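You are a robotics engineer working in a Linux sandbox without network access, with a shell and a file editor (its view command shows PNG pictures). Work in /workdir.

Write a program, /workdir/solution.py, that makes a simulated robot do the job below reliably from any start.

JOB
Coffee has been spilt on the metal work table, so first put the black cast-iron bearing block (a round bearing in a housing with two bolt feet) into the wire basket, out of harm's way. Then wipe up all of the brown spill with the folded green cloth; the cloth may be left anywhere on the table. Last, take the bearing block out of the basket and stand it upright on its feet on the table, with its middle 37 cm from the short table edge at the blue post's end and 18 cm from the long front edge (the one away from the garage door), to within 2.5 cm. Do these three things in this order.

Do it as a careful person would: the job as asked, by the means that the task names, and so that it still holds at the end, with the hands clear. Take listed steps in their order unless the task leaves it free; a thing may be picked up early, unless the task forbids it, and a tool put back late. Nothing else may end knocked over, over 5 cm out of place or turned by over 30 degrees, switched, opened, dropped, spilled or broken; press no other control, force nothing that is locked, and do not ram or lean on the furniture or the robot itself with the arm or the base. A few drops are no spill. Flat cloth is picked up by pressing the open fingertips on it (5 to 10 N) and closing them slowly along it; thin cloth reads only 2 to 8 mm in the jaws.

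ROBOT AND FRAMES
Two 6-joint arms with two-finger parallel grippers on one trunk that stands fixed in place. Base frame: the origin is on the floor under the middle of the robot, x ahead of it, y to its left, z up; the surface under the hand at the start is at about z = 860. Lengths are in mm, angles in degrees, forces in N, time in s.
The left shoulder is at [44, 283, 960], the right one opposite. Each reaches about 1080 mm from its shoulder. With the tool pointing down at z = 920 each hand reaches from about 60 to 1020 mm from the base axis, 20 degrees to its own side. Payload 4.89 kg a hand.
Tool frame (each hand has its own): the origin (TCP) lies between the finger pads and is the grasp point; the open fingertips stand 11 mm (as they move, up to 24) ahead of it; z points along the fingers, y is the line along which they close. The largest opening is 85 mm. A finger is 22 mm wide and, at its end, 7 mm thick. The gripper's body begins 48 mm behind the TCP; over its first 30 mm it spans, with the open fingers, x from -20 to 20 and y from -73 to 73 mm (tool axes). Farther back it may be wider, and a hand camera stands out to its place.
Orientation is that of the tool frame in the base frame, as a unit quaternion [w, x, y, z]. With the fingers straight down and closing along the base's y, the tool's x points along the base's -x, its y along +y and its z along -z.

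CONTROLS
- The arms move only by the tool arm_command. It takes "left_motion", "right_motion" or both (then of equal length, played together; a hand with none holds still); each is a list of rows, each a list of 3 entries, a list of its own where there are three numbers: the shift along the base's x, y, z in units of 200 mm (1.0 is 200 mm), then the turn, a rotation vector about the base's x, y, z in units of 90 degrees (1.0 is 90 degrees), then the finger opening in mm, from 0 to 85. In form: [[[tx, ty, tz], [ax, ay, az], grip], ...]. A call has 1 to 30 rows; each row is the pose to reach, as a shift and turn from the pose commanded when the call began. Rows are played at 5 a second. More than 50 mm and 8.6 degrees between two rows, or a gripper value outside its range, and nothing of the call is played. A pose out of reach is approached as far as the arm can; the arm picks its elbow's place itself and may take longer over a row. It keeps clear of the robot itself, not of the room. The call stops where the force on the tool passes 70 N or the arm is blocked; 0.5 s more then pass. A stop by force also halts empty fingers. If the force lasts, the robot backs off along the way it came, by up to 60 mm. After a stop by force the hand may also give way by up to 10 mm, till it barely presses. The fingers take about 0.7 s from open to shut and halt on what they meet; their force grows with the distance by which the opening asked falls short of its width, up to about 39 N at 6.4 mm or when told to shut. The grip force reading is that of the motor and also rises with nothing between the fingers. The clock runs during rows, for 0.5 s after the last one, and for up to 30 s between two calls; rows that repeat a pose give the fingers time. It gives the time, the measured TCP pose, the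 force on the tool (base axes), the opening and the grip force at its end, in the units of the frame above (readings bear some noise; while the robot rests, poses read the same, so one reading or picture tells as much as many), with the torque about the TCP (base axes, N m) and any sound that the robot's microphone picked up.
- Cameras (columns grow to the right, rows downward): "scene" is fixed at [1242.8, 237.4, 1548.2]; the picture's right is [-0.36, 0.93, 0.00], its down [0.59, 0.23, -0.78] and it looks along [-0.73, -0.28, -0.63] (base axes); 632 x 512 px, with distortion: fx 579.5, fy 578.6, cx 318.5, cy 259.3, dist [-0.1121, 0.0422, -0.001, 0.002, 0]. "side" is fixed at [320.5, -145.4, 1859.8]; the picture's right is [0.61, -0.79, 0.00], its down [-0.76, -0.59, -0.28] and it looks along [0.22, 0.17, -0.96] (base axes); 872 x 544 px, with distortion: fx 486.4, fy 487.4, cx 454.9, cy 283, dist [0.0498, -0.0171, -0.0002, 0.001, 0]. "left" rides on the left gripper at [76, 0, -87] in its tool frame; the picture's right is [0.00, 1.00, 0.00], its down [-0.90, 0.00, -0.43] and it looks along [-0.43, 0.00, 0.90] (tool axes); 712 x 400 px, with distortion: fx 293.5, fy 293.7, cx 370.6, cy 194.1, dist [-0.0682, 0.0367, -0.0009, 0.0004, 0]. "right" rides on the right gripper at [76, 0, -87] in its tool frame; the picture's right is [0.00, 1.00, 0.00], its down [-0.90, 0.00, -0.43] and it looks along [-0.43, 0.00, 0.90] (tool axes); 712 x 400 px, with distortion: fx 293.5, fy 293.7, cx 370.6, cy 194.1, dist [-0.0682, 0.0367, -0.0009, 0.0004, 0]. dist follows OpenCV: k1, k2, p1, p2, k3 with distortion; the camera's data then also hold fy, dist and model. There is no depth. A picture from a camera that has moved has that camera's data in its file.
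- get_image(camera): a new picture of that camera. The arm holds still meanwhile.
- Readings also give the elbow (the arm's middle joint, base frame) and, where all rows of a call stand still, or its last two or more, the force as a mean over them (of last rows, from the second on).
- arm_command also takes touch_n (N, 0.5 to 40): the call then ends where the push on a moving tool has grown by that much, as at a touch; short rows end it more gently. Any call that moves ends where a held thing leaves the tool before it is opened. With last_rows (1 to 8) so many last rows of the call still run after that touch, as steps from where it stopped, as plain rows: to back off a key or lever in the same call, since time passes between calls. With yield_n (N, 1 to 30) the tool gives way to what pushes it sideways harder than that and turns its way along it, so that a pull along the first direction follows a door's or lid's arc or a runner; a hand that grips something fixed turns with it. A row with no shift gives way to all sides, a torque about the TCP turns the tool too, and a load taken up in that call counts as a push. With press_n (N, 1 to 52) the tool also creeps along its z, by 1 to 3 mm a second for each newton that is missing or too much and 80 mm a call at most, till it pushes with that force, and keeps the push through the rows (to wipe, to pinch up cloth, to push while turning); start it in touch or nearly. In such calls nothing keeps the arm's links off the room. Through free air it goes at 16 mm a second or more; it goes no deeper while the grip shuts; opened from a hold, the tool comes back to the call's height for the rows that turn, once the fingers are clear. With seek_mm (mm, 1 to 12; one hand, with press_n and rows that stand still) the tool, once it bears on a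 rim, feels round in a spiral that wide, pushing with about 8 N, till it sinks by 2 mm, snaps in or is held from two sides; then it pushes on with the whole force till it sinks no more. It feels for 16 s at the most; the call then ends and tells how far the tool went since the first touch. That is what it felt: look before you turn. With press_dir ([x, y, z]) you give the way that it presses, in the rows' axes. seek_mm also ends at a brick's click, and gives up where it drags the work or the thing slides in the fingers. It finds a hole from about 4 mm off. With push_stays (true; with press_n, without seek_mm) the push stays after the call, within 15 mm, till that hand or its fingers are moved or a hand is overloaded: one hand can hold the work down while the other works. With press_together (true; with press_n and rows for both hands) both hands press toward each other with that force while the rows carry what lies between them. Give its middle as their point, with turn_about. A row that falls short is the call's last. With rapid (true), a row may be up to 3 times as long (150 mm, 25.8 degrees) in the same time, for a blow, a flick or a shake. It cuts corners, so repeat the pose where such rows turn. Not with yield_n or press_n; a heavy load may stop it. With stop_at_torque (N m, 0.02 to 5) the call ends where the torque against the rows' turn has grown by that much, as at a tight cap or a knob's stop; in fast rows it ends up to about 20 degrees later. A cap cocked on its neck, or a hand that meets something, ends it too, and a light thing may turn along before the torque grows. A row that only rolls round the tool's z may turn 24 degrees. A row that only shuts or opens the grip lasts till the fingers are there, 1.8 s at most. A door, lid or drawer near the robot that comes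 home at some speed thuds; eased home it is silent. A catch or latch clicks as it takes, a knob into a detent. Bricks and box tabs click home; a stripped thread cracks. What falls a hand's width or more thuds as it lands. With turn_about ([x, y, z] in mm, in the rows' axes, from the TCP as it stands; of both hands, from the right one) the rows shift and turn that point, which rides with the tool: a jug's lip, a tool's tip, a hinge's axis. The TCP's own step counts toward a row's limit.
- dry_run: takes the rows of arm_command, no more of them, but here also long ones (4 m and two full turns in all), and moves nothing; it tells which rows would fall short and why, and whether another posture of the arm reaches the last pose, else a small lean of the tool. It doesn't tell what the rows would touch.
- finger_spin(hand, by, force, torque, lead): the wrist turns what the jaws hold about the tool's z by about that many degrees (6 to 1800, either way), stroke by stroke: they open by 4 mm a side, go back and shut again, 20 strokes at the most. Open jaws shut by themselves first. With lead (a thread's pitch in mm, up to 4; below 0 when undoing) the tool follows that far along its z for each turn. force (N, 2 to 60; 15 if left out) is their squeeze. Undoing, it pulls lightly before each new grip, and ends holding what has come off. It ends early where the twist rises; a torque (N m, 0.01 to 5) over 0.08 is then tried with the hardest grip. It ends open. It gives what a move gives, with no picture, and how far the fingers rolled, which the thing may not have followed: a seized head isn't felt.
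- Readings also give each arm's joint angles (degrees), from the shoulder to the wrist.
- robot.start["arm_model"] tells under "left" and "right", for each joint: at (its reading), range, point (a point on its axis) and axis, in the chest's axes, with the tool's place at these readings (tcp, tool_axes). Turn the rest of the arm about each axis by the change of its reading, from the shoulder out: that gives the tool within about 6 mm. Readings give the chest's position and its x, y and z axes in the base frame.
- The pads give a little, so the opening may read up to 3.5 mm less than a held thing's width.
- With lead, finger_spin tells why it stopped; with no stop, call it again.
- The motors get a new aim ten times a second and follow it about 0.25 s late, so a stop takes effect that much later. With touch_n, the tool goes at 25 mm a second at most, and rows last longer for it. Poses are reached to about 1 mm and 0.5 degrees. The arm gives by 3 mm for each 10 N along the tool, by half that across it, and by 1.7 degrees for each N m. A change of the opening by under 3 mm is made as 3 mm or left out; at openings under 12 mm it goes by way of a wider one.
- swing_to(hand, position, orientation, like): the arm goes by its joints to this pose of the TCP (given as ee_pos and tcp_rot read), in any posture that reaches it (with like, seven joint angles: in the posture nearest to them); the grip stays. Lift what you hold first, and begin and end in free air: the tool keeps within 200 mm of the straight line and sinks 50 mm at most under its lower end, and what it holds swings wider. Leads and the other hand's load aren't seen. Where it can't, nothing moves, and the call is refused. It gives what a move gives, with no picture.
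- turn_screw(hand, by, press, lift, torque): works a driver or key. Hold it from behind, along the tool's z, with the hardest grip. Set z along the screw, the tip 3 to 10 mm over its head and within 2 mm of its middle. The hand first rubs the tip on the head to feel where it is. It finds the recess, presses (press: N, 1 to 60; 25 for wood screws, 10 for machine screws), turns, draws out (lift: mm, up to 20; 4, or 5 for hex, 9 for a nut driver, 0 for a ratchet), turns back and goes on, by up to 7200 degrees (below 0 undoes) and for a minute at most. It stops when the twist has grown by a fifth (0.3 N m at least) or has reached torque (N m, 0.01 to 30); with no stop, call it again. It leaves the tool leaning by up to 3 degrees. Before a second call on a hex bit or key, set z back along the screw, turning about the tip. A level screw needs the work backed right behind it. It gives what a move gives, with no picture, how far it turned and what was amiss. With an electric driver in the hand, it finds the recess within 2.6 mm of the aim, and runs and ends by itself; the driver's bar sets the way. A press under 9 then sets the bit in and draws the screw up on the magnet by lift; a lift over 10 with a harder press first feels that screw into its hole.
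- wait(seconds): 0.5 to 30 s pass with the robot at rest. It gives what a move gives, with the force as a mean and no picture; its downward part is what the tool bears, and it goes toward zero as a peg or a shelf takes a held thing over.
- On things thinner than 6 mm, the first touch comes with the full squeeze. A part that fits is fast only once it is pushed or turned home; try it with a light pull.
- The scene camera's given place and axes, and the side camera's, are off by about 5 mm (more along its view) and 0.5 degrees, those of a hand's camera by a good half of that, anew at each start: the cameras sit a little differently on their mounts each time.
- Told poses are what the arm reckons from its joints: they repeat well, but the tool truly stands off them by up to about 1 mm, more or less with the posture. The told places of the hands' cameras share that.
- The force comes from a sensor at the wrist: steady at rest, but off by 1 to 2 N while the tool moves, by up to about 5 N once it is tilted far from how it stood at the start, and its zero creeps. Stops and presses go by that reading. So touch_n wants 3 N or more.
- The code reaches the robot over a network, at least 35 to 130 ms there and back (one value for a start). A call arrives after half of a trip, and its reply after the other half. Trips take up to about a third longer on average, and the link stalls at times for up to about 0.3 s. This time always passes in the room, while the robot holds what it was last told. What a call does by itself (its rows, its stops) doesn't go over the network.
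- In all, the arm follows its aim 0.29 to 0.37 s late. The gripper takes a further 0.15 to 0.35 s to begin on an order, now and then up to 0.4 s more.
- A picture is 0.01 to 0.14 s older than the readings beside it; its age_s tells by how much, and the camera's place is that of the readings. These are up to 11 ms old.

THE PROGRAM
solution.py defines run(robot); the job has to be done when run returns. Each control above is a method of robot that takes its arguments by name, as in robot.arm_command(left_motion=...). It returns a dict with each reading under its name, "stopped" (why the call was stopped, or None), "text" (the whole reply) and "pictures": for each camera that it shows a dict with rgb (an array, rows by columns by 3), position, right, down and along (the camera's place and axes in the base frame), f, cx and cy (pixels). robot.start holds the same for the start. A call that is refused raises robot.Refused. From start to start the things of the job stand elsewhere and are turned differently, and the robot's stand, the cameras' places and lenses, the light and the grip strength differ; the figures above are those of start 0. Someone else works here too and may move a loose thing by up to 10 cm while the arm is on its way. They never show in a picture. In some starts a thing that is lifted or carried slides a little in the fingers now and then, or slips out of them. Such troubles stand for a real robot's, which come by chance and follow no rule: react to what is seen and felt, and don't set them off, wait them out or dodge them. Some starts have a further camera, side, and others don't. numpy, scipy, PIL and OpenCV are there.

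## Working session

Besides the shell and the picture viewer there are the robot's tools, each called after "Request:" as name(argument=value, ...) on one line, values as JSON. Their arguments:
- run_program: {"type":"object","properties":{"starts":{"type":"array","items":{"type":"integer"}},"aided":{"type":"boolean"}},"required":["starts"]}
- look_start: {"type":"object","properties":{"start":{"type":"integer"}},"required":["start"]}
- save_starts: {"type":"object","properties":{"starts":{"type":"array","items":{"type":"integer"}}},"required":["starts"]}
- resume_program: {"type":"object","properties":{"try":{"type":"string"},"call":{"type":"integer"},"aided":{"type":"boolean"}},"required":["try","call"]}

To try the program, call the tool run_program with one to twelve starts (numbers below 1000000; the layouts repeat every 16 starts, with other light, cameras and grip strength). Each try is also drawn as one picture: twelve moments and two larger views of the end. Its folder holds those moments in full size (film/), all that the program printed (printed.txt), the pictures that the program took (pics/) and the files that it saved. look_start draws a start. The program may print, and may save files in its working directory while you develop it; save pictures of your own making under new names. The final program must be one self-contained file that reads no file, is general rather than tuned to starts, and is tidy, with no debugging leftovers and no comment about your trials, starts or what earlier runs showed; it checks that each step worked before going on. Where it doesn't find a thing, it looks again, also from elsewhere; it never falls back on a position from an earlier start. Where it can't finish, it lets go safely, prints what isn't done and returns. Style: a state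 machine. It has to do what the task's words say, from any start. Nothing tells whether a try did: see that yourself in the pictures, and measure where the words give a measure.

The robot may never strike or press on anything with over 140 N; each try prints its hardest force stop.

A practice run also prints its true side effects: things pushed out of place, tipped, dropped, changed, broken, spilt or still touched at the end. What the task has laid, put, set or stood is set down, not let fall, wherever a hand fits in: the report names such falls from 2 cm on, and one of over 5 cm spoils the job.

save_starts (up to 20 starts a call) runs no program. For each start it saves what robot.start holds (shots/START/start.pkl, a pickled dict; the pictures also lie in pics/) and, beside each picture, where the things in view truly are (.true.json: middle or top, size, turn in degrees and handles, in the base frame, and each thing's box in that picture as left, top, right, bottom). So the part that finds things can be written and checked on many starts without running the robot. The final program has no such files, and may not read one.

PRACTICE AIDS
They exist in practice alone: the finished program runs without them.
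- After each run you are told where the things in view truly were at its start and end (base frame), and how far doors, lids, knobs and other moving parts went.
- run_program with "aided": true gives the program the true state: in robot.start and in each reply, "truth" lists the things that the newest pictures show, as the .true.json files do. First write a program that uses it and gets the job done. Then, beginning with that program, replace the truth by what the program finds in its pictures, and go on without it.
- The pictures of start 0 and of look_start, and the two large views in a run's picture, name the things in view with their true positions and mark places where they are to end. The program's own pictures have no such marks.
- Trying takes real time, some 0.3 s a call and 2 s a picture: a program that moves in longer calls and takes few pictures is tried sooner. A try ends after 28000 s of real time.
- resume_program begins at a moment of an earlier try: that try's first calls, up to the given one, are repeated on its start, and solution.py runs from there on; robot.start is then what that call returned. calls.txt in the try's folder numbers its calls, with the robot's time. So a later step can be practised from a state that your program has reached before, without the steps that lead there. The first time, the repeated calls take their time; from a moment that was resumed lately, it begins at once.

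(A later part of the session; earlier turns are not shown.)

```bash
cd /workdir && cat src/a_base.py src/z_dev.py hook_drop.py; cat lg.sh summ.py
```

```text
"""Stow the bearing block in the basket, wipe up the coffee, then stand the block on its spot.

The job runs as a state machine (class Job). Things are found by fitting models of their shapes
to the camera pictures, and the block's way is planned around the basket's walls and bail.
Lengths are in mm, angles in degrees, poses are 4 x 4 matrices in the base frame.
"""
import copy

import cv2
import numpy as np
from scipy import ndimage
from scipy.sparse import coo_matrix
from scipy.sparse.csgraph import dijkstra
from scipy.spatial.transform import Rotation

HANDS = ("right", "left")
UP = np.array([0.0, 0.0, 1.0])
TABLE_Z = 860.0


# ---------------------------------------------------------------- poses

def turn(vector):
    """Rotation matrix (or matrices) of a rotation vector in degrees."""
    return Rotation.from_rotvec(np.array(vector, float), degrees=True).as_matrix()


def turn_between(a, b):
    """Rotation vector, in the base's axes, that takes pose a's orientation to pose b's."""
    change = b[..., :3, :3] @ np.swapaxes(a[..., :3, :3], -1, -2)
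    return Rotation.from_matrix(change).as_rotvec(degrees=True)


def pose(position=(0, 0, 0), rotation=np.eye(3)):
    position, rotation = np.asarray(position, float), np.asarray(rotation, float)
    out = np.zeros(np.broadcast_shapes(position.shape[:-1], rotation.shape[:-2]) + (4, 4))
    out[..., :3, :3], out[..., :3, 3], out[..., 3, 3] = rotation, position, 1.0
    return out


def apply(frame, points):
    return np.asarray(points, float) @ np.swapaxes(frame[..., :3, :3], -1, -2) + frame[..., None, :3, 3]


def to_local(frame, points):
    return (np.asarray(points, float) - frame[:3, 3]) @ frame[:3, :3]


def shifted(frame, offset):
    return pose(frame[..., :3, 3] + offset, frame[..., :3, :3])


def backed(tool, distance):
    """The tool drawn back along its fingers."""
    return shifted(tool, -distance * tool[..., :3, 2])


def distance(a, b):
    return float(np.linalg.norm(a[:3, 3] - b[:3, 3]))


def angle(a, b):
    return float(np.linalg.norm(turn_between(a, b)))


def heading(vector):
    return float(np.degrees(np.arctan2(vector[1], vector[0])))


def between(a, b, step, turn_step):
    """Poses on the straight way from a (left out) to b."""
    count = int(max(1, np.ceil(distance(a, b) / step), np.ceil(angle(a, b) / turn_step)))
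    share = np.arange(1, count + 1)[:, None] / count
    return pose(a[:3, 3] + share * (b[:3, 3] - a[:3, 3]), turn(share * turn_between(a, b)) @ a[:3, :3])


def along_way(poses, step=8.0, turn_step=4.0):
    """Closely spaced poses through the given ones."""
    legs = [between(a, b, step, turn_step) for a, b in zip(poses[:-1], poses[1:])]
    return np.concatenate([np.array(poses[:1])] + legs)


def tool_turn(yaw, lean):
    """Fingers down, then leant so that they point toward the heading yaw, the camera trailing."""
    return turn(yaw * UP) @ turn([0, -lean, 0]) @ np.diag([-1.0, 1.0, -1.0])


# ---------------------------------------------------------------- the robot's body

def tip_reach(opening):
    """How far the fingertips stand ahead of the TCP."""
    return float(np.sqrt(57.5 ** 2 - (opening / 2 - 5.5) ** 2) - 33.0)


def finger_balls(opening):
    """The two finger pads as balls (x, y, z, radius) in the tool frame."""
    tip = tip_reach(opening)
    return np.array([(x, side * (opening / 2 + 4), tip - back, 5.0)
                     for side in (-1, 1) for x in (-6, 6) for back in (5, 15, 26)])


def palm_balls(opening):
    """The rest of the hand as balls; the camera's own comes last."""
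    tip, half, balls = tip_reach(opening), opening / 2, []
    for side in (-1, 1):
        knuckle, crank = np.array([half + 22, tip - 50]), np.array([55 + 0.08 * opening, -64 - 0.2 * opening])
        balls += [(0, side * (half + 11), tip - 36, 11), (0, side * 22, -70, 20), (0, side * 30, -92, 20)]
        balls += [(0, side * y, z, 13) for y, z in np.linspace(knuckle, crank, 3)]
        balls += [(x, side * y, z, 10) for x in (-9, 9)
                  for y, z in np.linspace([half + 7, tip - 47], [half / 2 + 10, -54], 2)]
        balls += [(-41, side * 6, z, 15) for z in (-96, -110)]
    balls += [(0, 0, z, 39) for z in (-128, -155, -185, -215)] + [(0, 0, -255, 48), (0, 0, -69, 21), (0, 0, -95, 24)]
    return np.array(balls + [(52, 0, -116, 9), (66, 0, -111, 9), (86, 0, -100, 19)], float)


class Arm:
    """Closed-form kinematics of one arm with its elbow up, from the robot's own arm model."""

    def __init__(self, start, hand):
        model = start["arm_model"][hand]
        points, across = np.array(model["point"]), np.array(model["axis"][1])
        tcp, fingers = np.array(model["tcp"]), np.array(model["tool_axes"][2])

        def in_plane(a, b):
            return np.linalg.norm(np.cross(b - a, across))

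        self.base = points[0] + start["chest position"]
        self.upper, self.fore = in_plane(points[1], points[3]), in_plane(points[3], points[4])
        self.offset = float((points[0] - points[5]) @ across)
        self.tool = float((tcp - points[5]) @ fingers)
        self.link = float(np.linalg.norm(tcp - self.tool * fingers - points[5]))
        self.roll_limit = min(abs(limit) for limit in model["range"][6])

    def solve(self, tools):
        """For tool poses: the reach to spare (below 0 if a joint is at its end), the wrist's roll, arm balls."""
        fingers = tools[..., :3, 2]
        wrist = tools[..., :3, 3] - self.tool * fingers
        ray = wrist - self.base
        radius = np.maximum(np.hypot(ray[..., 0], ray[..., 1]), 200.0)
        swing = np.arctan2(ray[..., 1], ray[..., 0]) + np.arcsin(self.offset / radius)
        ahead = np.stack([np.cos(swing), np.sin(swing), 0 * swing], -1)
        across = np.cross(UP, ahead)
        link = np.cross(across, fingers)
        bend = np.linalg.norm(link, axis=-1)
        link = link / np.maximum(bend, 1e-6)[..., None]
        joint = wrist + self.link * link
        out, high = np.sum((joint - self.base) * ahead, -1), joint[..., 2] - self.base[2]
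        span = np.hypot(out, high)
        roll = np.degrees(np.arctan2(np.sum(tools[..., :3, 1] * link, -1), np.sum(tools[..., :3, 0] * link, -1)))
        from_other_arm = np.linalg.norm((wrist - self.base * (1, -1, 1))[..., :2], axis=-1)
        spare = np.minimum.reduce([self.upper + self.fore - span, span - 230, out - 120, from_other_arm - 275,
                                   4 * (self.roll_limit - 8 - np.abs(roll)), 200 * (bend - 0.4)])
        cosine = (span ** 2 + self.upper ** 2 - self.fore ** 2) / (2 * span * self.upper)
        lift = (np.arctan2(high, out) + np.arccos(np.clip(cosine, -1, 1)))[..., None]
        elbow = self.base + self.upper * (np.cos(lift) * ahead + np.sin(lift) * UP)
        end = joint + self.offset * across
        centres = [joint, (joint + end) / 2] + [end + share * (elbow - end) for share in np.linspace(0, 1, 6)]
        return spare, roll, np.stack(centres, -2)


ARM_RADIUS = 50.0
CAMERA_AT = np.array([76.0, 0.0, -87.0])
CAMERA_TILT = 25.5


def camera_pose(place, yaw, pitch):
    """The tool pose that puts its camera at a place, looking pitch degrees ahead of straight down."""
    rotation = tool_turn(yaw, pitch - CAMERA_TILT)
    return pose(np.asarray(place, float) - rotation @ CAMERA_AT, rotation)


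def aimed_pose(target, far, yaw, pitch):
    """The tool pose whose camera looks at a target from that far."""
    sight = turn(yaw * UP) @ turn([0, -pitch, 0]) @ -UP
    return camera_pose(target - far * sight, yaw, pitch)




# ================= development shim
import pickle, time, traceback, os
_look, _play, _run = Body.look, Body.play, Job.run
_N = [0]; JOB = [None]
def _fmt(T): return '%s yaw %.0f tilt %.0f roll %.0f' % (np.round(T[:3, 3]).astype(int), heading(T[:3, 0]), np.degrees(np.arccos(np.clip(T[2, 2], -1, 1))), np.degrees(np.arcsin(np.clip(T[2,1],-1,1))))
class _Tap:
    def __init__(s, r): s.r = r; s.start = r.start; s.Refused = r.Refused; s.last = None
    def arm_command(s, **k): return s.r.arm_command(**k)
    def swing_to(s, **k):
        r = s.r.swing_to(**k); print('   SWING', r['stopped'], r[k['hand'] + '_ee_pos'], r[k['hand'] + '_joint angles']); return r
    def get_image(s, **k):
        s.last = s.r.get_image(**k); return s.last
def look(self, camera):
    v = _look(self, camera); r = self.robot.last; p = dict(r['pictures'][camera]); j = JOB[0]
    p['position'] = v.place; p['rgb'] = cv2.imencode('.png', p['rgb'])[1]
    tr = {t['name'][:5]: t for t in r.get('truth', []) if 'centre' in t}
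    pickle.dump(dict(pic=p, balls=self.balls(camera), cam=camera, tool=self.tool(camera) if camera in HANDS else None, truth=tr, block=j.block, hold=j.hold,
                     room=None if j.room is None else dict(j.room.__dict__), state=j.state), open('L%03d.pkl' % _N[0], 'wb'))
    print('   look %d %s' % (_N[0], camera), *['%s %s y%s t%s' % (k, [round(a) for a in tr[k]['centre']], tr[k].get('yaw'), tr[k].get('tilt')) for k in ('black', 'wire ', 'folde') if k in tr])
    _N[0] += 1
    return v
def play(self, hand, poses, **o):
    s = _play(self, hand, poses, **o); T = self.tool(hand)
    print('   t%.1f %s n%d %s yaw %.0f err %.1f w %.1f f %s %s %s %s' % (self.reading['clock'], hand[0], len(poses), np.round(T[:3, 3]).astype(int), heading(-T[:3, 0] + T[:3, 2]), distance(T, poses[-1]), self.width(hand), self.reading[hand + '_contact_force'], o or '', (s or '')[:(40 if 'touch_n' in o else 110)], self.reading.get('sound') or ''))
    return s
Body.look, Body.play = look, play
def _wrap(name):
    f = globals()[name]
    def g(*a, **k):
        r = f(*a, **k)
        if JOB[0].state != 'survey' and not _DEPTH[0] or name == 'find_basket':
            print('      %s' % name, _fmt(r[0]), '%.2f' % r[1])
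        return r
    def h(*a, **k):
        _DEPTH[0] += 1
        try: r = f(*a, **k)
        finally: _DEPTH[0] -= 1
        if not _DEPTH[0] and r[0] is not None: print('      %s' % name, _fmt(r[0]), '%.2f' % r[1])
        return r
    globals()[name] = h
_DEPTH = [0]
for _n in ('search_block', 'settle_block', 'held_block', 'find_basket', 'settle_basket'): _wrap(_n)
def _state(name):
    f = getattr(Job, name)
    def g(self):
        self.state = name; print('== %s (task %d)' % (name, self.task))
        r = f(self)
        if name == 'replan' or (name == 'choose' and r == self.pick): print('      way', self.grasp.hand, 'LIGHT' * self.grasp.light, *['(%d,%d,%d|%d)' % (*w[:3, 3], heading((w @ self.grasp.tool)[:3, 2])) for w in self.way])
        if name in ('survey', 'inspect') and self.room is not None: print('      table', self.room.table[:2, 3].round(), 'spot', self.room.spot[:2].round(), 'cloth', _fmt(self.room.cloth), 'spill', len(self.room.spill), self.room.spill.mean(0).round() if len(self.room.spill) else '')
        return r
    g.__name__ = name
    setattr(Job, name, g)
for _n in [n for n in ('survey locate choose pick carry put_down let_go wipe inspect recover finish give_up nudge replan').split() if hasattr(Job, n)]: _state(_n)
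def run(robot):
    JOB[0] = j = Job(_Tap(robot)); j.state = ''
    if 'HOOK' in globals(): HOOK(j)
    try: j.run()
    except Exception: print(traceback.format_exc())

def HOOK(j):
    rng = np.random.default_rng(int(j.robot.start['pictures']['scene']['rgb'].astype(int).sum()) % 100000)
    task = (STOW, STAND)[rng.integers(2)]; g0 = rng.uniform(-60, 55); done = []
    inner = Body.play
    def play(self, hand, poses, **o):
        if not done and j.state == 'carry' and j.task == task and not o and j.hold is not None:
            B = np.array(poses) @ np.linalg.inv(j.hold); g = j.room.wall_gap(B[:, :3, 3])
            ok = (B[:, 2, 3] > 970) & ((g < g0) if task == STOW else (g > g0))
            if ok.any():
                k = int(np.argmax(ok)); done.append(1); print('HOOK drop task %d gap %.0f' % (task, g[k]))
                if k: inner(self, hand, poses[:k])
                self.openings[hand] = 48.0; inner(self, hand, [poses[k]] * 4)
                self.openings[hand] = 0.0; inner(self, hand, [poses[k]] * 5)
                return 'the held thing left the tool'
        return inner(self, hand, poses, **o)
    Body.play = play
#!/bin/bash
# lg.sh run from to : compact log
sed -n "${2},${3}p" runs/$1/log.txt | sed -E 's/ wire  \[[^]]*\] y[-0-9.]+ t[0-9]+//; s/ folde \[[^]]*\] y[-0-9.]+ t[0-9]+//; s/^ +/ /; s/stopped in row ([0-9]+) \((left|right) hand\):/STOP\1/' | awk '/^== survey/{s=1;print;next} /^==/{s=0} !(s && (/search_block/||/^ t[0-9]/||/^ look/))' | cut -c1-170
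import sys,glob,re
for d in sorted(glob.glob(f'/workdir/runs/{sys.argv[1]}_*'),key=lambda d:int(d.split('start')[1])):
    t=open(d+'/log.txt').read()
    st=re.findall(r'^== (\w+) \(task (\d)',t,re.M); o=[];k=None
    for n,a in st:
        if a!=k: o.append('|'); k=a
        o.append({'survey':'S','locate':'L','choose':'c','pick':'p','carry':'>','put_down':'d','let_go':'g','wipe':'W','inspect':'i','finish':'F','replan':'R','stand_up':'U','nudge':'N','recover':'!','give_up':'X'}[n])
    sc=lambda n:[float(x) for x in re.findall(n+r' .* (-?\d\.\d\d)$',t,re.M)]
    m=lambda n:'%.2f'%min(sc(n)) if sc(n) else '-'
    ex=[l for l in t.split('\n') if re.match(r'(\w+: |Trace|\w+Error|HOOK)',l)]
    print(d.split('/')[-1],''.join(o),'min settle',m('settle_block'),'held',m('held_block'),'bask',m('settle_basket'),*ex[:6])
```

```bash
cd /workdir && cat src/b_view.py src/c_find.py
```

```text
# ---------------------------------------------------------------- pictures

def sample(image, pixels, outside=0.0):
    """The image's values at (column, row) places."""
    flat = pixels.reshape(-1, 2).astype(np.float32)
    padded = np.resize(flat, (len(flat) // 1024 + 1, 1024, 2))
    values = cv2.remap(image, padded, None, cv2.INTER_LINEAR, borderValue=(outside,) * 3)
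    return values.reshape((-1,) + image.shape[2:])[:len(flat)].reshape(pixels.shape[:-1] + image.shape[2:])


class View:
    """One picture with its camera, and a mask of the pixels that nothing known hides."""

    def __init__(self, picture, correction=(0, 0, 0)):
        self.place = np.array(picture["position"], float) + correction
        self.axes = np.array([picture["right"], picture["down"], picture["along"]], float)
        self.focal = np.array([picture["f"], picture.get("fy", picture["f"])])
        self.centre = np.array([picture["cx"], picture["cy"]])
        self.dist = np.array(picture.get("dist", np.zeros(5)), float)
        rgb = cv2.GaussianBlur(picture["rgb"].astype(np.float32), (0, 0), 0.6)
        self.colour = np.log(rgb + 12.0)
        self.tone = np.log(rgb.mean(2) + 12.0)
        self.usual = float(np.percentile(self.tone, 68))
        # Low where the picture is green, and low where it is full of fine lines.
        self.pale = self.colour @ np.float32([0.5, -1, 0.5])
        detail = np.abs(self.tone - cv2.GaussianBlur(self.tone, (0, 0), 1.6))
        self.calm = -np.log(cv2.GaussianBlur(detail, (0, 0), 1.2) + 0.012)
        self.clear = np.pad(np.ones_like(self.tone[2:-2, 2:-2]), 2)

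    def behind(self, balls):
        """The same view with all that these balls (x, y, z, radius) hide masked out."""
        rows, columns = self.tone.shape
        coarse = np.stack(np.meshgrid(np.arange(1.5, columns, 4), np.arange(1.5, rows, 4)), -1)
        offsets = balls[:, :3] - self.place
        depth = self.rays(coarse) @ offsets.T
        hidden = (depth > 0) & (np.sum(offsets ** 2, 1) - depth ** 2 < balls[:, 3] ** 2)
        view = copy.copy(self)
        view.clear = self.clear * cv2.resize((~hidden.any(-1)).astype(np.float32), (columns, rows))
        return view

    def project(self, points):
        local = (np.asarray(points, float) - self.place) @ self.axes.T
        flat = np.clip(local[..., :2] / np.maximum(local[..., 2:], 1e-3), -3, 3)
        x, y = flat[..., 0], flat[..., 1]
        k1, k2, p1, p2, k3 = self.dist
        square = np.minimum(x * x + y * y, 2.2)
        gain = 1 + square * (k1 + square * (k2 + square * k3))
        bent = np.stack([x * gain + 2 * p1 * x * y + p2 * (square + 2 * x * x),
                         y * gain + 2 * p2 * x * y + p1 * (square + 2 * y * y)], -1)
        return bent * self.focal + self.centre

    def rays(self, pixels):
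        flat = (np.asarray(pixels, float).reshape(-1, 1, 2) - self.centre) / self.focal
        straight = cv2.undistortPoints(flat, np.eye(3), self.dist)[:, 0]
        rays = np.column_stack([straight, np.ones(len(straight))]) @ self.axes
        return (rays / np.linalg.norm(rays, axis=1, keepdims=True)).reshape(np.shape(pixels)[:-1] + (3,))

    def sees(self, points):
        return sample(self.clear, self.project(points)) > 0.9

    def scale(self, point):
        """Pixels to the mm at a point."""
        return float(self.focal[0] / max((point - self.place) @ self.axes[2], 30.0))

    def from_above(self, image, grid):
        """The image's values at the grid's points, and which of these are in sight."""
        pixels = self.project(grid)
        return sample(image, pixels), sample(self.clear, pixels) > 0.9


def level_grid(frame, xs, ys, z):
    """Points on a level plane, indexed [x, y], in the axes of a frame that lies on the table."""
    x, y = np.meshgrid(xs, ys, indexing="ij")
    return apply(frame, np.stack([x, y, np.full(x.shape, z - frame[2, 3])], -1))


def blobs(mask, least):
    """The masks of connected patches of at least so many cells, the largest first."""
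    labels, _ = ndimage.label(mask)
    sizes = np.bincount(labels.ravel())
    return [labels == k for k in np.argsort(-sizes) if k and sizes[k] >= least]


# ---------------------------------------------------------------- fitting shapes to pictures

def box(xs, ys, zs):
    return np.array([(x, y, z) for x in xs for y in ys for z in zs], float)


def lattice(reach, step, zs=(0,)):
    """Shifts on a square grid, the shortest first."""
    steps = np.arange(-reach, reach + 0.1, step)
    shifts = box(steps, steps, zs)
    return shifts[np.argsort(np.linalg.norm(shifts, axis=1), kind="stable")]


def drum(radius, ys):
    """Corners of a cylinder about the y axis."""
    around = np.radians(np.arange(0, 360, 15))
    return np.array([(radius * np.cos(a), y, radius * np.sin(a)) for a in around for y in ys])


def outline(view, frame, parts, spacing):
    """Points on the outline of a body made of convex parts, and the outline's normals in the picture."""
    points, pixels, normals, hulls = [], [], [], []
    for part in parts:
        flat = view.project(apply(frame, part))
        order = cv2.convexHull(flat.astype(np.float32), returnPoints=False)[:, 0]
        ends, flat_ends = part[np.r_[order, order[0]]], flat[np.r_[order, order[0]]]
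        sides = np.diff(flat_ends, axis=0)
        lengths = np.linalg.norm(sides, axis=1) + 1e-6
        outward = sides[:, ::-1] * [1, -1] / lengths[:, None]
        run = np.r_[0, np.cumsum(lengths)]
        marks = np.arange(0, min(run[-1], 3000), spacing * view.scale(frame[:3, 3]))
        side = np.searchsorted(run, marks, "right") - 1
        share = ((marks - run[side]) / lengths[side])[:, None]
        points.append(ends[side] + share * (ends[side + 1] - ends[side]))
        pixels.append(flat_ends[side] + share * sides[side])
        normals.append(outward[side])
        hulls.append((outward, np.sum(outward * flat_ends[:-1], 1)))
    points, pixels, normals = np.vstack(points), np.vstack(pixels), np.vstack(normals)
    free = np.all([((pixels + normals) @ outward.T - levels).max(1) > 0 for outward, levels in hulls], 0)
    return points[free], normals[free]


def contrast(view, image, frames, marks, width, cap):
    """For each frame: how much lower the image is inside the outline than outside, from -1 to 1."""
    points, normals = marks
    pixels = view.project(apply(frames, points))
    step = normals * max(1.5, width * view.scale(frames[0, :3, 3]))
    seen = sample(view.clear, pixels + step) > 0.9
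    rise = np.clip((sample(image, pixels + step) - sample(image, pixels - step)) / cap, -1, 1)
    return np.sum(rise * seen, 1) / np.maximum(seen.sum(1), 0.6 * len(points) + 1)


def refine(frame, judge, spread, rounds=10):
    """Improves a pose by drawing ever closer variants of it. spread: base axes' shifts, then turns."""
    chance, spread = np.random.default_rng(0), np.array(spread, float)
    for _ in range(rounds):
        steps = chance.standard_normal((120, 6)) * spread
        steps = np.vstack([np.zeros(6), steps, -steps])
        scores = judge(varied(frame, steps), 0.6 * spread[:3].max())
        best = steps[np.argsort(-scores)[:16]]
        frame = varied(frame, best.mean(0))
        spread = 0.45 * spread + 0.55 * best.std(0)
    return frame, float(judge(frame[None], 2.0)[0])


def varied(frame, steps):
    return pose(frame[:3, 3] + steps[..., :3], turn(steps[..., 3:]) @ frame[:3, :3])


def mount_error(picture, tool, opening):
    """How far a hand's camera sits off its told place, in the tool's axes, from where it sees the finger pads."""
    view = View(picture)
    end = tip_reach(opening) - 3
    pads = [box([-11, 11], [side * opening / 2], [end - 36, end]) for side in (-1, 1)]

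    def judge(frames, width):
        marks = outline(view, tool @ frames[0], pads, 2.0)
        return contrast(view, view.tone, tool @ frames, marks, np.clip(width / 2, 0.8, 1.5), 0.5)

    frames = pose(lattice(9, 1.5, np.arange(-12, 13, 2)))
    frame, score = refine(frames[judge(frames, 3.0).argmax()], judge, (1, 1, 1.5, 0, 0, 0), 5)
    return -frame[:3, 3] if score > 0.55 else None
# ---------------------------------------------------------------- the table

def line_evidence(view, frame, offsets, stations):
    """For lines across a frame's x axis, on the table's level: how far each stands out along its length."""
    colour, seen = view.from_above(view.colour, level_grid(frame, offsets, stations, TABLE_Z))
    stretches = (len(offsets), -1, 20)
    strength = np.linalg.norm(np.gradient(colour.reshape(*stretches, 3).mean(2), axis=0), axis=-1)
    beside = ndimage.convolve1d(strength, np.r_[1, 1, np.zeros(7), 1, 1] / 4, axis=0)
    seen = ndimage.minimum_filter1d(seen.reshape(stretches).all(2), 11, axis=0, mode="constant")
    standing = np.clip((strength - beside) / (strength + beside + 0.01), -0.7, 0.7) * seen
    mean = standing.sum(1) / np.maximum(seen.sum(1), 1)
    return np.maximum(0.7 * ndimage.maximum_filter1d(mean, 5) + 0.3 * mean, 0.02), seen.sum(1) >= 5


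def find_edge(views, frames, offsets, stations):
    """The line on which the views agree best, as a frame on it, or None."""
    scores = np.zeros((len(frames), len(offsets)))
    for k, frame in enumerate(frames):
        evidence, seen = np.moveaxis([line_evidence(view, frame, offsets, stations) for view in views], 1, 0)
        count = seen.sum(0)
        scores[k] = (count >= 2) * np.prod(np.where(seen, evidence, 1), 0) ** (1 / np.maximum(count, 1))
    k, i = np.unravel_index(scores.argmax(), scores.shape)
    return frames[k] @ pose([offsets[i], 0, 0]) if scores[k, i] > 0.3 else None


def find_table(views):
    """The table's frame: at its front left corner, x into the table, y out past the short edge."""
    frames = [pose(TABLE_Z * UP, turn(yaw * UP)) for yaw in np.arange(-6, 6.1, 0.5)]
    front = find_edge(views, frames, np.arange(240, 700, 2.0), np.arange(-520, 280, 2.0))
    if front is None:
        return None
    quarter = pose(rotation=turn(90 * UP))
    end = find_edge(views, [front @ quarter], np.arange(100, 700, 2.0), np.arange(-400, 0, 2.0))
    return None if end is None else end @ quarter.T


# ---------------------------------------------------------------- the bearing block
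# Its frame: at the middle of the bore, x along the feet, y toward the jutting inner ring, z up.

BORE_HEIGHT = 32.0
FOOT = (-29.5, -17.5)
BLOCK_PARTS = [np.vstack([box([side * 37.5, side * 57.5], [-16, 16], FOOT), box([side * 29], [-10.5, 10.5], FOOT),
                          box([side * 61.5], [-12.5, 12.5], FOOT)]) for side in (-1, 1)]
BLOCK_PARTS += [np.vstack([drum(30, [-10.5, 10.5]), box([-35, 35], [-10.5, 10.5], [FOOT[0], -20])]),
                drum(10.5, [0, 19.5]) + UP]
BLOCK_CORNERS = np.vstack(BLOCK_PARTS + [box([-59, 59], [-14, 14], [-BORE_HEIGHT])])
BLOCK_INSIDE = np.vstack([box([-52, -38, -24, -8, 8, 24, 38, 52], [0], [-24]), box([-20, 20], [0], [-8, 8]),
                          box([-10, 0, 10], [0], [20])])
NIPPLE = np.array([[-24.0, 0.0, 24.0]])
# Roll and pitch: on its feet, on its plain face, on its ring, then leaning against something.
ATTITUDES = [(0, 0), (97, 0), (-81, 0), (45, 0), (-45, 0), (0, 25), (0, -25), (0, 50), (0, -50),
             (90, 30), (-90, 30), (90, -30), (-90, -30)]
STABLE_UPS = np.array([turn([roll, 0, 0])[2] for roll, _ in ATTITUDES[:3]])


def resting(place, rotation, level):
    """The block, turned like that, with its lowest point on a level."""
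    return pose([place[0], place[1], level - (BLOCK_CORNERS @ rotation[2]).min()], rotation)


def block_likeness(views, frames, width):
    """Scores poses by the block's darkness and by its dark outline, away from the bright grease nipple."""
    total = 0.0
    for view in views:
        points, normals = outline(view, frames[0], BLOCK_PARTS, 4.0)
        nipple = apply(frames[0], NIPPLE)
        apart = np.linalg.norm(view.project(apply(frames[0], points)) - view.project(nipple), axis=1)
        dull = (apart > 12 * view.scale(nipple[0])) | (view.scale(nipple[0]) < view.scale(frames[0, :3, 3]))
        marks = points[dull], normals[dull]
        pixels = view.project(apply(frames, BLOCK_INSIDE))
        dark, seen = np.clip((view.usual - sample(view.tone, pixels) - 0.3) / 0.6, -1, 1), sample(view.clear, pixels)
        total += 0.75 * contrast(view, view.tone, frames, marks, max(width, 2.0), 1.0)
        total += 0.25 * np.sum(dark * seen, 1) / np.maximum(seen.sum(1), len(BLOCK_INSIDE) / 2)
    return total / len(views)


def settle_block(views, frame, level, trust=0.04):
    """Refines a pose of the block as it rests on a level. The ring changes sides if that gains more than the trust."""
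    def judge(frames, width):
        gap = apply(frames, BLOCK_CORNERS)[..., 2].min(1) - level
        tilt = np.degrees(np.arccos(np.clip((frames[:, 2, :3] @ STABLE_UPS.T).max(1), -1, 1)))
        return block_likeness(views, frames, width) - 0.01 * np.abs(gap) - 0.008 * np.minimum(tilt, 8)

    same, flipped = [refine(resting(frame[:3, 3], frame[:3, :3] @ turn(flip * UP), level), judge, (4, 4, 2, 5, 5, 5))
                     for flip in (0, 180)]
    return flipped if flipped[1] > same[1] + trust else same


def search_block(views, spot, level):
    """The best pose of the block about a spot, whether it stands, lies or leans, and its score."""
    shifts, rough = lattice(24, 6), []
    for roll, pitch in ATTITUDES:
        for yaw in range(0, 360, 15):
            rotation = turn(yaw * UP) @ turn([0, pitch, 0]) @ turn([roll, 0, 0])
            frames = shifted(resting(spot, rotation, level), shifts)
            scores = block_likeness(views, frames, 5.0)
            rough.append((frames[scores.argmax()], scores.max(), (roll, pitch)))
    rough.sort(key=lambda guess: -guess[1])
    chosen = rough[:3] + [next(guess for guess in rough if guess[2] == attitude) for attitude in ATTITUDES[:3]]
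    return max((settle_block(views, guess[0], level, 0) for guess in chosen), key=lambda fit: fit[1])


def held_block(view, tool, block):
    """The block between the fingers, where it can only slide and turn in the pads' plane, and seldom does."""
    start = np.linalg.inv(tool) @ block

    def judge(frames, width):
        slide = np.linalg.norm(frames[:, :3, 3] - start[:3, 3], axis=1)
        twist = np.linalg.norm(turn_between(start, frames), axis=1)
        return block_likeness([view], tool @ frames, width) - 0.01 * np.minimum(np.hypot(slide, twist), 12)

    fits = [refine(shifted(start, [0, 0, out]), judge, (spread, 0, spread, 0, 1.5 * spread, 0))
            for out, spread in ((0, 1.5), (6, 6))]
    frame, score = max(fits, key=lambda fit: fit[1])
    return tool @ frame, score


def dark_spots(views, grid, most):
    """Places of the grid (4 mm wide) that are dark over some width in the views that see them."""
    tones, seen = np.moveaxis([view.from_above(view.usual - view.tone, grid) for view in views], 1, 0)
    dark = ndimage.gaussian_filter(np.sum(np.clip(tones, 0, 1) * seen, 0) / np.maximum(seen.sum(0), 1), 3.5)
    peaks = (dark == ndimage.maximum_filter(dark, 9)) & (dark > 0.4)
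    return grid[peaks][np.argsort(-dark[peaks])[:most]]


# ---------------------------------------------------------------- the basket
# Its frame: on the table under its middle, x along the bail.

BASKET_HALF = np.array([124.0, 84.0])
BASKET_FLOOR, BASKET_RIM, BAIL_HEIGHT, BAIL_HALF = 14.0, 71.0, 192.0, 127.0
BASKET_BODY = box([-127, 127], [-87, 87], [BASKET_FLOOR - 2, BASKET_RIM + 1])
BASKET_GRIP = drum(8, [-50, 50])[:, [1, 0, 2]] + BAIL_HEIGHT * UP


def basket_judge(views):
    """Scores poses by the bail's black grip and by the outline of the wire mesh; it stands about upright."""
    def judge(frames, width):
        total = 0.0
        for view in views:
            grip = outline(view, frames[0], [BASKET_GRIP], 4.0)
            body = outline(view, frames[0], [BASKET_BODY], 7.0)
            total += 0.4 * contrast(view, view.tone, frames, grip, np.clip(width, 2.0, 6.0), 0.8)
            total += 0.6 * contrast(view, view.calm, frames, body, max(width, 4.0), 0.8)
        tilt = np.degrees(np.arccos(np.clip(frames[:, 2, 2], -1, 1)))
        return total / len(views) - 0.006 * tilt - 0.003 * np.abs(frames[:, 2, 3] - TABLE_Z)
    return judge


def settle_basket(views, frame, spread=1.0):
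    judge = basket_judge(views)
    upright = pose([*frame[:2, 3], TABLE_Z], turn(heading(frame[:3, 0]) * UP))
    rough, _ = refine(upright, judge, spread * np.array([6, 6, 0, 0, 0, 3]), 6)
    return refine(rough, judge, (3, 3, 2, 1.2, 1.2, 1), 10)


def find_basket(views, table):
    """The basket's pose and score, starting from dark bars at the height of its bail."""
    grid = level_grid(table, np.arange(-60, 300, 3.0), np.arange(-1150, -200, 3.0), TABLE_Z + BAIL_HEIGHT)
    tones, seen = np.moveaxis([view.from_above(view.usual - view.tone, grid) for view in views], 1, 0)
    dark = (np.sum(np.clip(tones, 0, 0.8) * seen, 0) / np.maximum(seen.sum(0), 1)).astype(np.float32)
    offsets = level_grid(np.eye(4), np.arange(-66, 67, 3.0), np.arange(-66, 67, 3.0), 0)
    yaws, responses = np.arange(0, 180, 7.5), []
    for yaw in yaws:
        along, across, _ = np.moveaxis(np.abs(offsets @ turn(yaw * UP)), -1, 0)
        bar, around = (along < 48) & (across < 7), (along < 64) & (across < 20) & ((along > 54) | (across > 11))
        responses.append(cv2.filter2D(dark, -1, bar / bar.sum() - around / around.sum()))
    best = np.max(responses, 0)
    peaks = np.argwhere(best == ndimage.maximum_filter(best, 15))
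    fits = []
    for i, j in peaks[np.argsort(-best[tuple(peaks.T)])[:12]]:
        frame = pose(grid[i, j], table[:3, :3] @ turn(yaws[np.argmax(responses, 0)[i, j]] * UP))
        fits.append(settle_basket([view for view in views if view.sees(grid[i, j])] or views, frame))
    return max(fits, key=lambda fit: fit[1])


# ---------------------------------------------------------------- the cloth and the spill

CLOTH_HALF, CLOTH_HEIGHT = np.array([82.0, 82.0]), 20.0
CLOTH_BODY = box([-77, 77], [-77, 77], [3, 17])


def find_cloth(view, table):
    """The pose of the largest green patch, taken as a square pad, or None."""
    grid = level_grid(table, np.arange(-100, 520, 3.0), np.arange(-1000, 100, 3.0), TABLE_Z + 15)
    pale, seen = view.from_above(view.pale, grid)
    patches = blobs(seen & (pale < np.median(view.pale) - 0.25), 700)
    if not patches:
        return None
    centre, _, yaw = cv2.minAreaRect(grid[patches[0]][:, :2].astype(np.float32))

    def judge(frames, width):
        return contrast(view, view.pale, frames, outline(view, frames[0], [CLOTH_BODY], 8.0), max(width, 5.0), 0.4)

    frame, score = refine(pose([*centre, TABLE_Z], turn(yaw * UP)), judge, (15, 15, 0, 0, 0, 6))
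    return frame if score > 0.4 else None


def find_spill(view, table):
    """The brown points on the free front of the table."""
    grid = level_grid(table, np.arange(8, 330, 2.0), np.arange(-800, -8, 2.0), TABLE_Z)
    colour, seen = view.from_above(view.colour, grid)
    if not seen.any():
        return np.zeros((0, 3))
    tint = colour - np.median(colour[seen], 0)
    brown = seen & (tint[..., 0] - tint[..., 2] > 0.25) & (tint[..., 0] - tint[..., 1] > 0.08)
    return grid[np.any([np.zeros_like(brown)] + blobs(brown, 4), 0)]
```

```bash
cd /workdir && ls runs | tail -12; ls runs/028*; grep -n "^==" runs/028*/log.txt | head -60
```

```text
022_start102
023_start70
024_start70
025_start70
026_start70
027_start64
027_start65
027_start66
027_start70
027_start71
027_start74
028_start64
L000.pkl
L001.pkl
L002.pkl
L003.pkl
L004.pkl
L005.pkl
L006.pkl
L007.pkl
L008.pkl
L009.pkl
L010.pkl
L011.pkl
L012.pkl
L013.pkl
L014.pkl
L015.pkl
L016.pkl
L017.pkl
L018.pkl
L019.pkl
L020.pkl
L021.pkl
L022.pkl
L023.pkl
L024.pkl
L025.pkl
L026.pkl
L027.pkl
L028.pkl
L029.pkl
L030.pkl
L031.pkl
L032.pkl
L033.pkl
L034.pkl
L035.pkl
L036.pkl
L037.pkl
L038.pkl
L039.pkl
L040.pkl
L041.pkl
L042.pkl
L043.pkl
L044.pkl
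L045.pkl
L046.pkl
L047.pkl
L048.pkl
L049.pkl
L050.pkl
L051.pkl
L052.pkl
L053.pkl
L054.pkl
L055.pkl
L056.pkl
L057.pkl
L058.pkl
L059.pkl
L060.pkl
L061.pkl
L062.pkl
L063.pkl
L064.pkl
L065.pkl
L066.pkl
L067.pkl
L068.pkl
L069.pkl
L070.pkl
L071.pkl
L072.pkl
calls.txt
film
film.png
log.txt
pics
printed.txt
solution.py
1:== recover (task 0)
4:== survey (task 0)
25:== locate (task 0)
33:== choose (task 0)
35:== pick (task 0)
47:== nudge (task 0)
49:== let_go (task 0)
54:== survey (task 0)
76:== locate (task 0)
85:== choose (task 0)
87:== pick (task 0)
98:== carry (task 0)
105:== put_down (task 0)
108:== let_go (task 0)
113:== choose (task 0)
114:== wipe (task 1)
131:== inspect (task 1)
136:== locate (task 2)
146:== choose (task 2)
148:== pick (task 2)
160:== carry (task 2)
186:== let_go (task 2)
191:== survey (task 2)
212:== locate (task 2)
222:== choose (task 2)
224:== pick (task 2)
237:== nudge (task 2)
239:== let_go (task 2)
244:== survey (task 2)
266:== locate (task 2)
275:== choose (task 2)
277:== pick (task 2)
288:== nudge (task 2)
290:== let_go (task 2)
295:== survey (task 2)
316:== locate (task 2)
323:== choose (task 2)
325:== pick (task 2)
336:== carry (task 2)
346:== put_down (task 2)
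349:== let_go (task 2)
354:== choose (task 2)
355:== finish (task 3)
```

```bash
cd /workdir && ./lg.sh 028_start64 85 225
```

```text
== choose (task 0)
 way right  (548,-262,909|2) (551,-278,909|-12)
== pick (task 0)
 t401.4 r n6 [ 468 -260 1005] yaw 14 err 0.7 w 84.8 f [-0.9, 2.2, -3.4]   
 t403.3 r n6 [ 468 -260 1005] yaw 14 err 0.1 w 81.9 f [-0.8, 2.2, -3.6]   
 look 16 left black [555, -260, 895] y14.0 t80
 look 17 right black [555, -260, 895] y14.0 t80
 settle_block [ 555 -257  894] yaw -165 tilt 81 roll -81 0.71
 t405.9 r n7 [ 517 -258  948] yaw 15 err 0.9 w 81.9 f [-1.0, 2.7, -3.4]   
 look 18 right black [555, -260, 895] y14.0 t80
 settle_block [ 557 -259  895] yaw -169 tilt 81 roll -81 0.50
 t409.1 r n11 [ 553 -257  907] yaw 10 err 1.0 w 81.9 f [-1.2, 2.0, -3.3] {'touch_n': 6}  
 t411.4 r n6 [ 553 -257  907] yaw 10 err 0.1 w 64.0 f [-1.1, 2.1, -3.3]   
== carry (task 0)
 t412.8 r n3 [ 545 -260  921] yaw 13 err 0.5 w 63.4 f [-0.6, 2.7, -9.7]   
 look 19 right black [546, -264, 907] y14.0 t81
 held_block [ 551 -263  907] yaw -166 tilt 81 roll -80 0.51
 t414.8 r n5 [ 549 -274  921] yaw -2 err 0.8 w 63.4 f [-0.9, 2.7, -10.2]   
 look 20 right black [550, -278, 907] y-1.0 t82
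 held_block [ 548 -277  909] yaw 179 tilt 81 roll -81 0.40
== put_down (task 0)
 t416.5 r n4 [ 551 -274  917] yaw -2 err 0.5 w 63.4 f [-0.4, 2.2, -9.9]   
 t418.5 r n15 [ 551 -274  910] yaw -3 err 22.1 w 62.7 f [-0.6, 2.0, -9.3] {'touch_n': 4} STOP7 the force 
== let_go (task 0)
 t421.2 r n6 [ 551 -274  910] yaw -3 err 0.1 w 82.9 f [-0.3, 1.9, -3.1]   
 t423.8 r n9 [ 475 -256 1014] yaw -3 err 0.6 w 82.9 f [-0.9, 2.0, -3.4]   
 look 21 right black [551, -278, 895] y-1.0 t80
 settle_block [ 553 -276  894] yaw 178 tilt 82 roll -82 0.70
== choose (task 0)
== wipe (task 1)
 t427.5 r n13 [ 507 -540 1288] yaw 75 err 0.8 w 82.9 f [-0.7, 0.8, -0.4]   
 t431.1 l n14 [ 626  255 1041] yaw 0 err 0.6 w 85.0 f [-0.3, -0.4, 0.3]   
 look 22 left black [551, -278, 895] y-1.0 t80
 t433.3 l n6 [627 255 951] yaw -0 err 0.3 w 85.0 f [-0.7, -0.9, 0.8]   
 look 23 left black [551, -278, 895] y-1.0 t80
 t435.2 l n5 [627 255 903] yaw -0 err 0.7 w 85.0 f [-0.3, -0.8, 0.3]   
 t437.4 l n8 [627 256 888] yaw -0 err 7.1 w 85.0 f [-0.7, -0.7, 0.9] {'touch_n': 5} STOP8 the force  
 t443.5 l n26 [612 136 883] yaw 1 err 5.0 w 85.0 f [-0.9, 3.1, 9.4] {'press_n': 9, 'touch_n': 20}  
 t449.5 l n26 [598  77 883] yaw -0 err 2.8 w 85.0 f [-0.2, -4.0, 8.4] {'press_n': 9, 'touch_n': 20}  
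 t455.5 l n26 [596  19 883] yaw -0 err 2.2 w 85.0 f [3.4, -0.9, 9.0] {'press_n': 9, 'touch_n': 20}  
 t461.4 l n26 [604  78 883] yaw 0 err 2.9 w 85.0 f [-4.2, -0.1, 8.5] {'press_n': 9, 'touch_n': 20}  
 t467.5 l n26 [590  19 884] yaw -0 err 3.0 w 85.0 f [3.1, -1.2, 8.7] {'press_n': 9, 'touch_n': 20}  
 t473.5 l n26 [598  64 883] yaw 0 err 2.1 w 85.0 f [0.1, 2.7, 8.6] {'press_n': 9, 'touch_n': 20}  
 t479.6 l n26 [605 153 883] yaw -0 err 3.3 w 85.0 f [0.4, -5.6, 9.4] {'press_n': 9, 'touch_n': 20}  
 t484.4 l n20 [610 250 884] yaw 0 err 0.9 w 85.0 f [-0.9, -4.1, 8.6] {'press_n': 9, 'touch_n': 20}  
 t486.4 l n6 [ 609  252 1030] yaw 1 err 4.2 w 85.0 f [-0.3, -0.7, 0.0]   
== inspect (task 1)
 t488.9 l n8 [ 587   80 1154] yaw -0 err 0.7 w 85.0 f [-1.1, -0.6, -0.3]   
 look 24 left black [551, -278, 895] y-1.0 t80
 look 25 right black [551, -278, 895] y-1.0 t80
 table [440. 364.] spot [620.  -6.] cloth [558 257 860] yaw 5 tilt 0 roll 0 spill 0 
== locate (task 2)
 t492.8 l n12 [ 465 -276 1096] yaw 0 err 0.8 w 85.0 f [-0.4, 0.1, -0.3]   
 t494.4 l n4 [ 481 -276 1028] yaw -1 err 0.6 w 85.0 f [0.0, -0.6, 0.0]   
 look 26 left black [551, -278, 895] y-1.0 t80
 search_block [ 551 -274  895] yaw 180 tilt 81 roll -81 0.78
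 search_block [ 403 -361  881] yaw 90 tilt 81 roll -81 0.51
 search_block [ 401 -192  883] yaw 90 tilt 79 roll -79 0.50
 search_block [ 401 -149  881] yaw 90 tilt 81 roll -81 0.49
 look 27 left black [551, -278, 895] y-1.0 t80
 search_block [ 551 -274  895] yaw 180 tilt 81 roll -81 0.79
== choose (task 2)
 way right  (551,-278,909|-12) (551,-344,976|2) (527,-382,976|17) (530,-464,976|32) (549,-476,976|17) (646,-469,931|32) (705,-439,931|32) (752,-362,931|62) (734,-284,931|
== pick (task 2)
 t504.9 l n4 [ 463 -275 1096] yaw -1 err 0.2 w 85.0 f [-0.3, -0.5, -0.1]   
 t509.4 l n19 [ 489  370 1292] yaw -80 err 0.3 w 85.0 f [-0.3, -0.9, -0.1]   
 t512.9 r n13 [ 464 -255 1005] yaw -1 err 1.0 w 82.9 f [-0.3, 2.2, -3.8]   
 look 28 left black [551, -278, 895] y-1.0 t80
 look 29 right black [551, -278, 895] y-1.0 t80
 settle_block [ 552 -276  895] yaw 179 tilt 81 roll -81 0.71
 t515.4 r n7 [ 516 -265  948] yaw -2 err 0.6 w 82.9 f [-0.8, 2.3, -3.9]   
 look 30 right black [551, -278, 895] y-1.0 t80
 settle_block [ 551 -276  897] yaw 178 tilt 79 roll -79 0.59
 t518.5 r n11 [ 548 -273  908] yaw -3 err 0.6 w 82.9 f [-0.5, 2.1, -3.6] {'touch_n': 6}  
 t521.1 r n6 [ 548 -273  908] yaw -3 err 0.1 w 63.4 f [-0.8, 2.1, -3.7]   
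== carry (task 2)
 t522.5 r n3 [ 549 -275  921] yaw -2 err 0.4 w 63.4 f [-0.7, 2.4, -10.1]   
 look 31 right black [552, -279, 908] y0.0 t82
 held_block [ 550 -278  909] yaw 178 tilt 81 roll -81 0.54
 t524.8 r n7 [ 548 -342  988] yaw 12 err 0.5 w 63.4 f [-0.7, 2.5, -10.6]   
 look 32 right black [552, -345, 975] y15.0 t82
 held_block [ 552 -344  975] yaw -167 tilt 81 roll -81 0.81
 t526.8 r n5 [ 524 -381  989] yaw 28 err 0.8 w 63.4 f [-0.9, 2.8, -9.7]   
 look 33 right black [528, -383, 976] y30.0 t82
 held_block [ 528 -382  976] yaw -152 tilt 81 roll -81 0.81
 t528.9 r n6 [ 526 -464  988] yaw 43 err 0.3 w 63.4 f [-1.6, 3.1, -8.6]   
 look 34 right black [531, -465, 975] y45.0 t82
 held_block [ 531 -463  975] yaw -137 tilt 81 roll -81 0.84
 t530.9 r n5 [ 546 -474  988] yaw 28 err 0.5 w 63.4 f [-0.8, 2.6, -9.3]   
 look 35 right black [550, -476, 975] y30.0 t82
 held_block [ 550 -475  974] yaw -152 tilt 81 roll -81 0.84
 t533.2 r n7 [ 643 -469  944] yaw 42 err 0.4 w 63.4 f [-1.3, 2.4, -9.3]   
 look 36 right black [647, -470, 930] y45.0 t82
 held_block [ 647 -469  928] yaw -138 tilt 81 roll -80 0.84
 t535.2 r n5 [ 700 -438  944] yaw 42 err 1.1 w 63.4 f [-1.4, 2.5, -9.3]   
 look 37 right black [705, -439, 931] y45.0 t82
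 held_block [ 705 -439  926] yaw -138 tilt 81 roll -79 0.79
 t537.7 r n8 [ 749 -364  943] yaw 73 err 0.7 w 63.4 f [-1.8, 1.4, -7.3]   
 look 38 right black [754, -362, 930] y75.0 t82
 held_block [ 753 -361  930] yaw -107 tilt 81 roll -81 0.73
 t540.3 r n8 [ 731 -288  943] yaw 103 err 0.3 w 63.4 f [-1.3, 0.0, -5.7]   
== let_go (task 2)
 t542.6 r n6 [ 731 -288  944] yaw 103 err 0.7 w 82.6 f [-2.8, 0.4, 1.1]   
 t545.2 r n9 [ 736 -372 1042] yaw 103 err 0.6 w 81.9 f [-1.5, 0.3, 0.1]   
 look 39 right black [695, -289, 893] y95.0 t0
 settle_block [ 719 -295  908] yaw -76 tilt 81 roll -81 0.47
== survey (task 2)
 find_basket [ 553 -276  860] yaw 103 tilt 0 roll 0 0.87
 table [440. 364.] spot [620.  -6.] cloth [560 260 860] yaw 5 tilt 0 roll 0 spill 0 
== locate (task 2)
 t584.1 l n15 [ 489  369 1291] yaw -80 err 0.7 w 85.0 f [-0.1, -0.9, -0.7]   
 t587.3 r n12 [ 734 -343 1078] yaw 80 err 0.7 w 85.0 f [0.0, -0.3, 0.1]   
 look 44 right black [695, -289, 893] y95.0 t0
 search_block [ 696 -290  892] yaw -86 tilt 0 roll 0 0.90
 search_block [ 786 -163  918] yaw -116 tilt 0 roll 0 0.19
 search_block [ 824 -499  918] yaw -11 tilt 0 roll 0 0.28
 t595.6 r n24 [ 684 -220 1027] yaw -80 err 0.8 w 85.0 f [0.7, 0.0, -1.5]   
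 look 45 right black [695, -289, 893] y95.0 t0
 search_block [ 696 -290  892] yaw -86 tilt 0 roll -0 0.91
== choose (task 2)
 way left LIGHT (695,-289,892|-36) (695,-281,892|-36) (695,-273,892|-36) (695,-265,892|-36) (695,-257,892|-36) (695,-249,892|-36) (695,-241,892|-36) (695,-233,892|-36) (6
== pick (task 2)
 t600.5 r n4 [ 680 -202 1094] yaw -80 err 1.0 w 85.0 f [1.1, 0.1, -1.3]   
```

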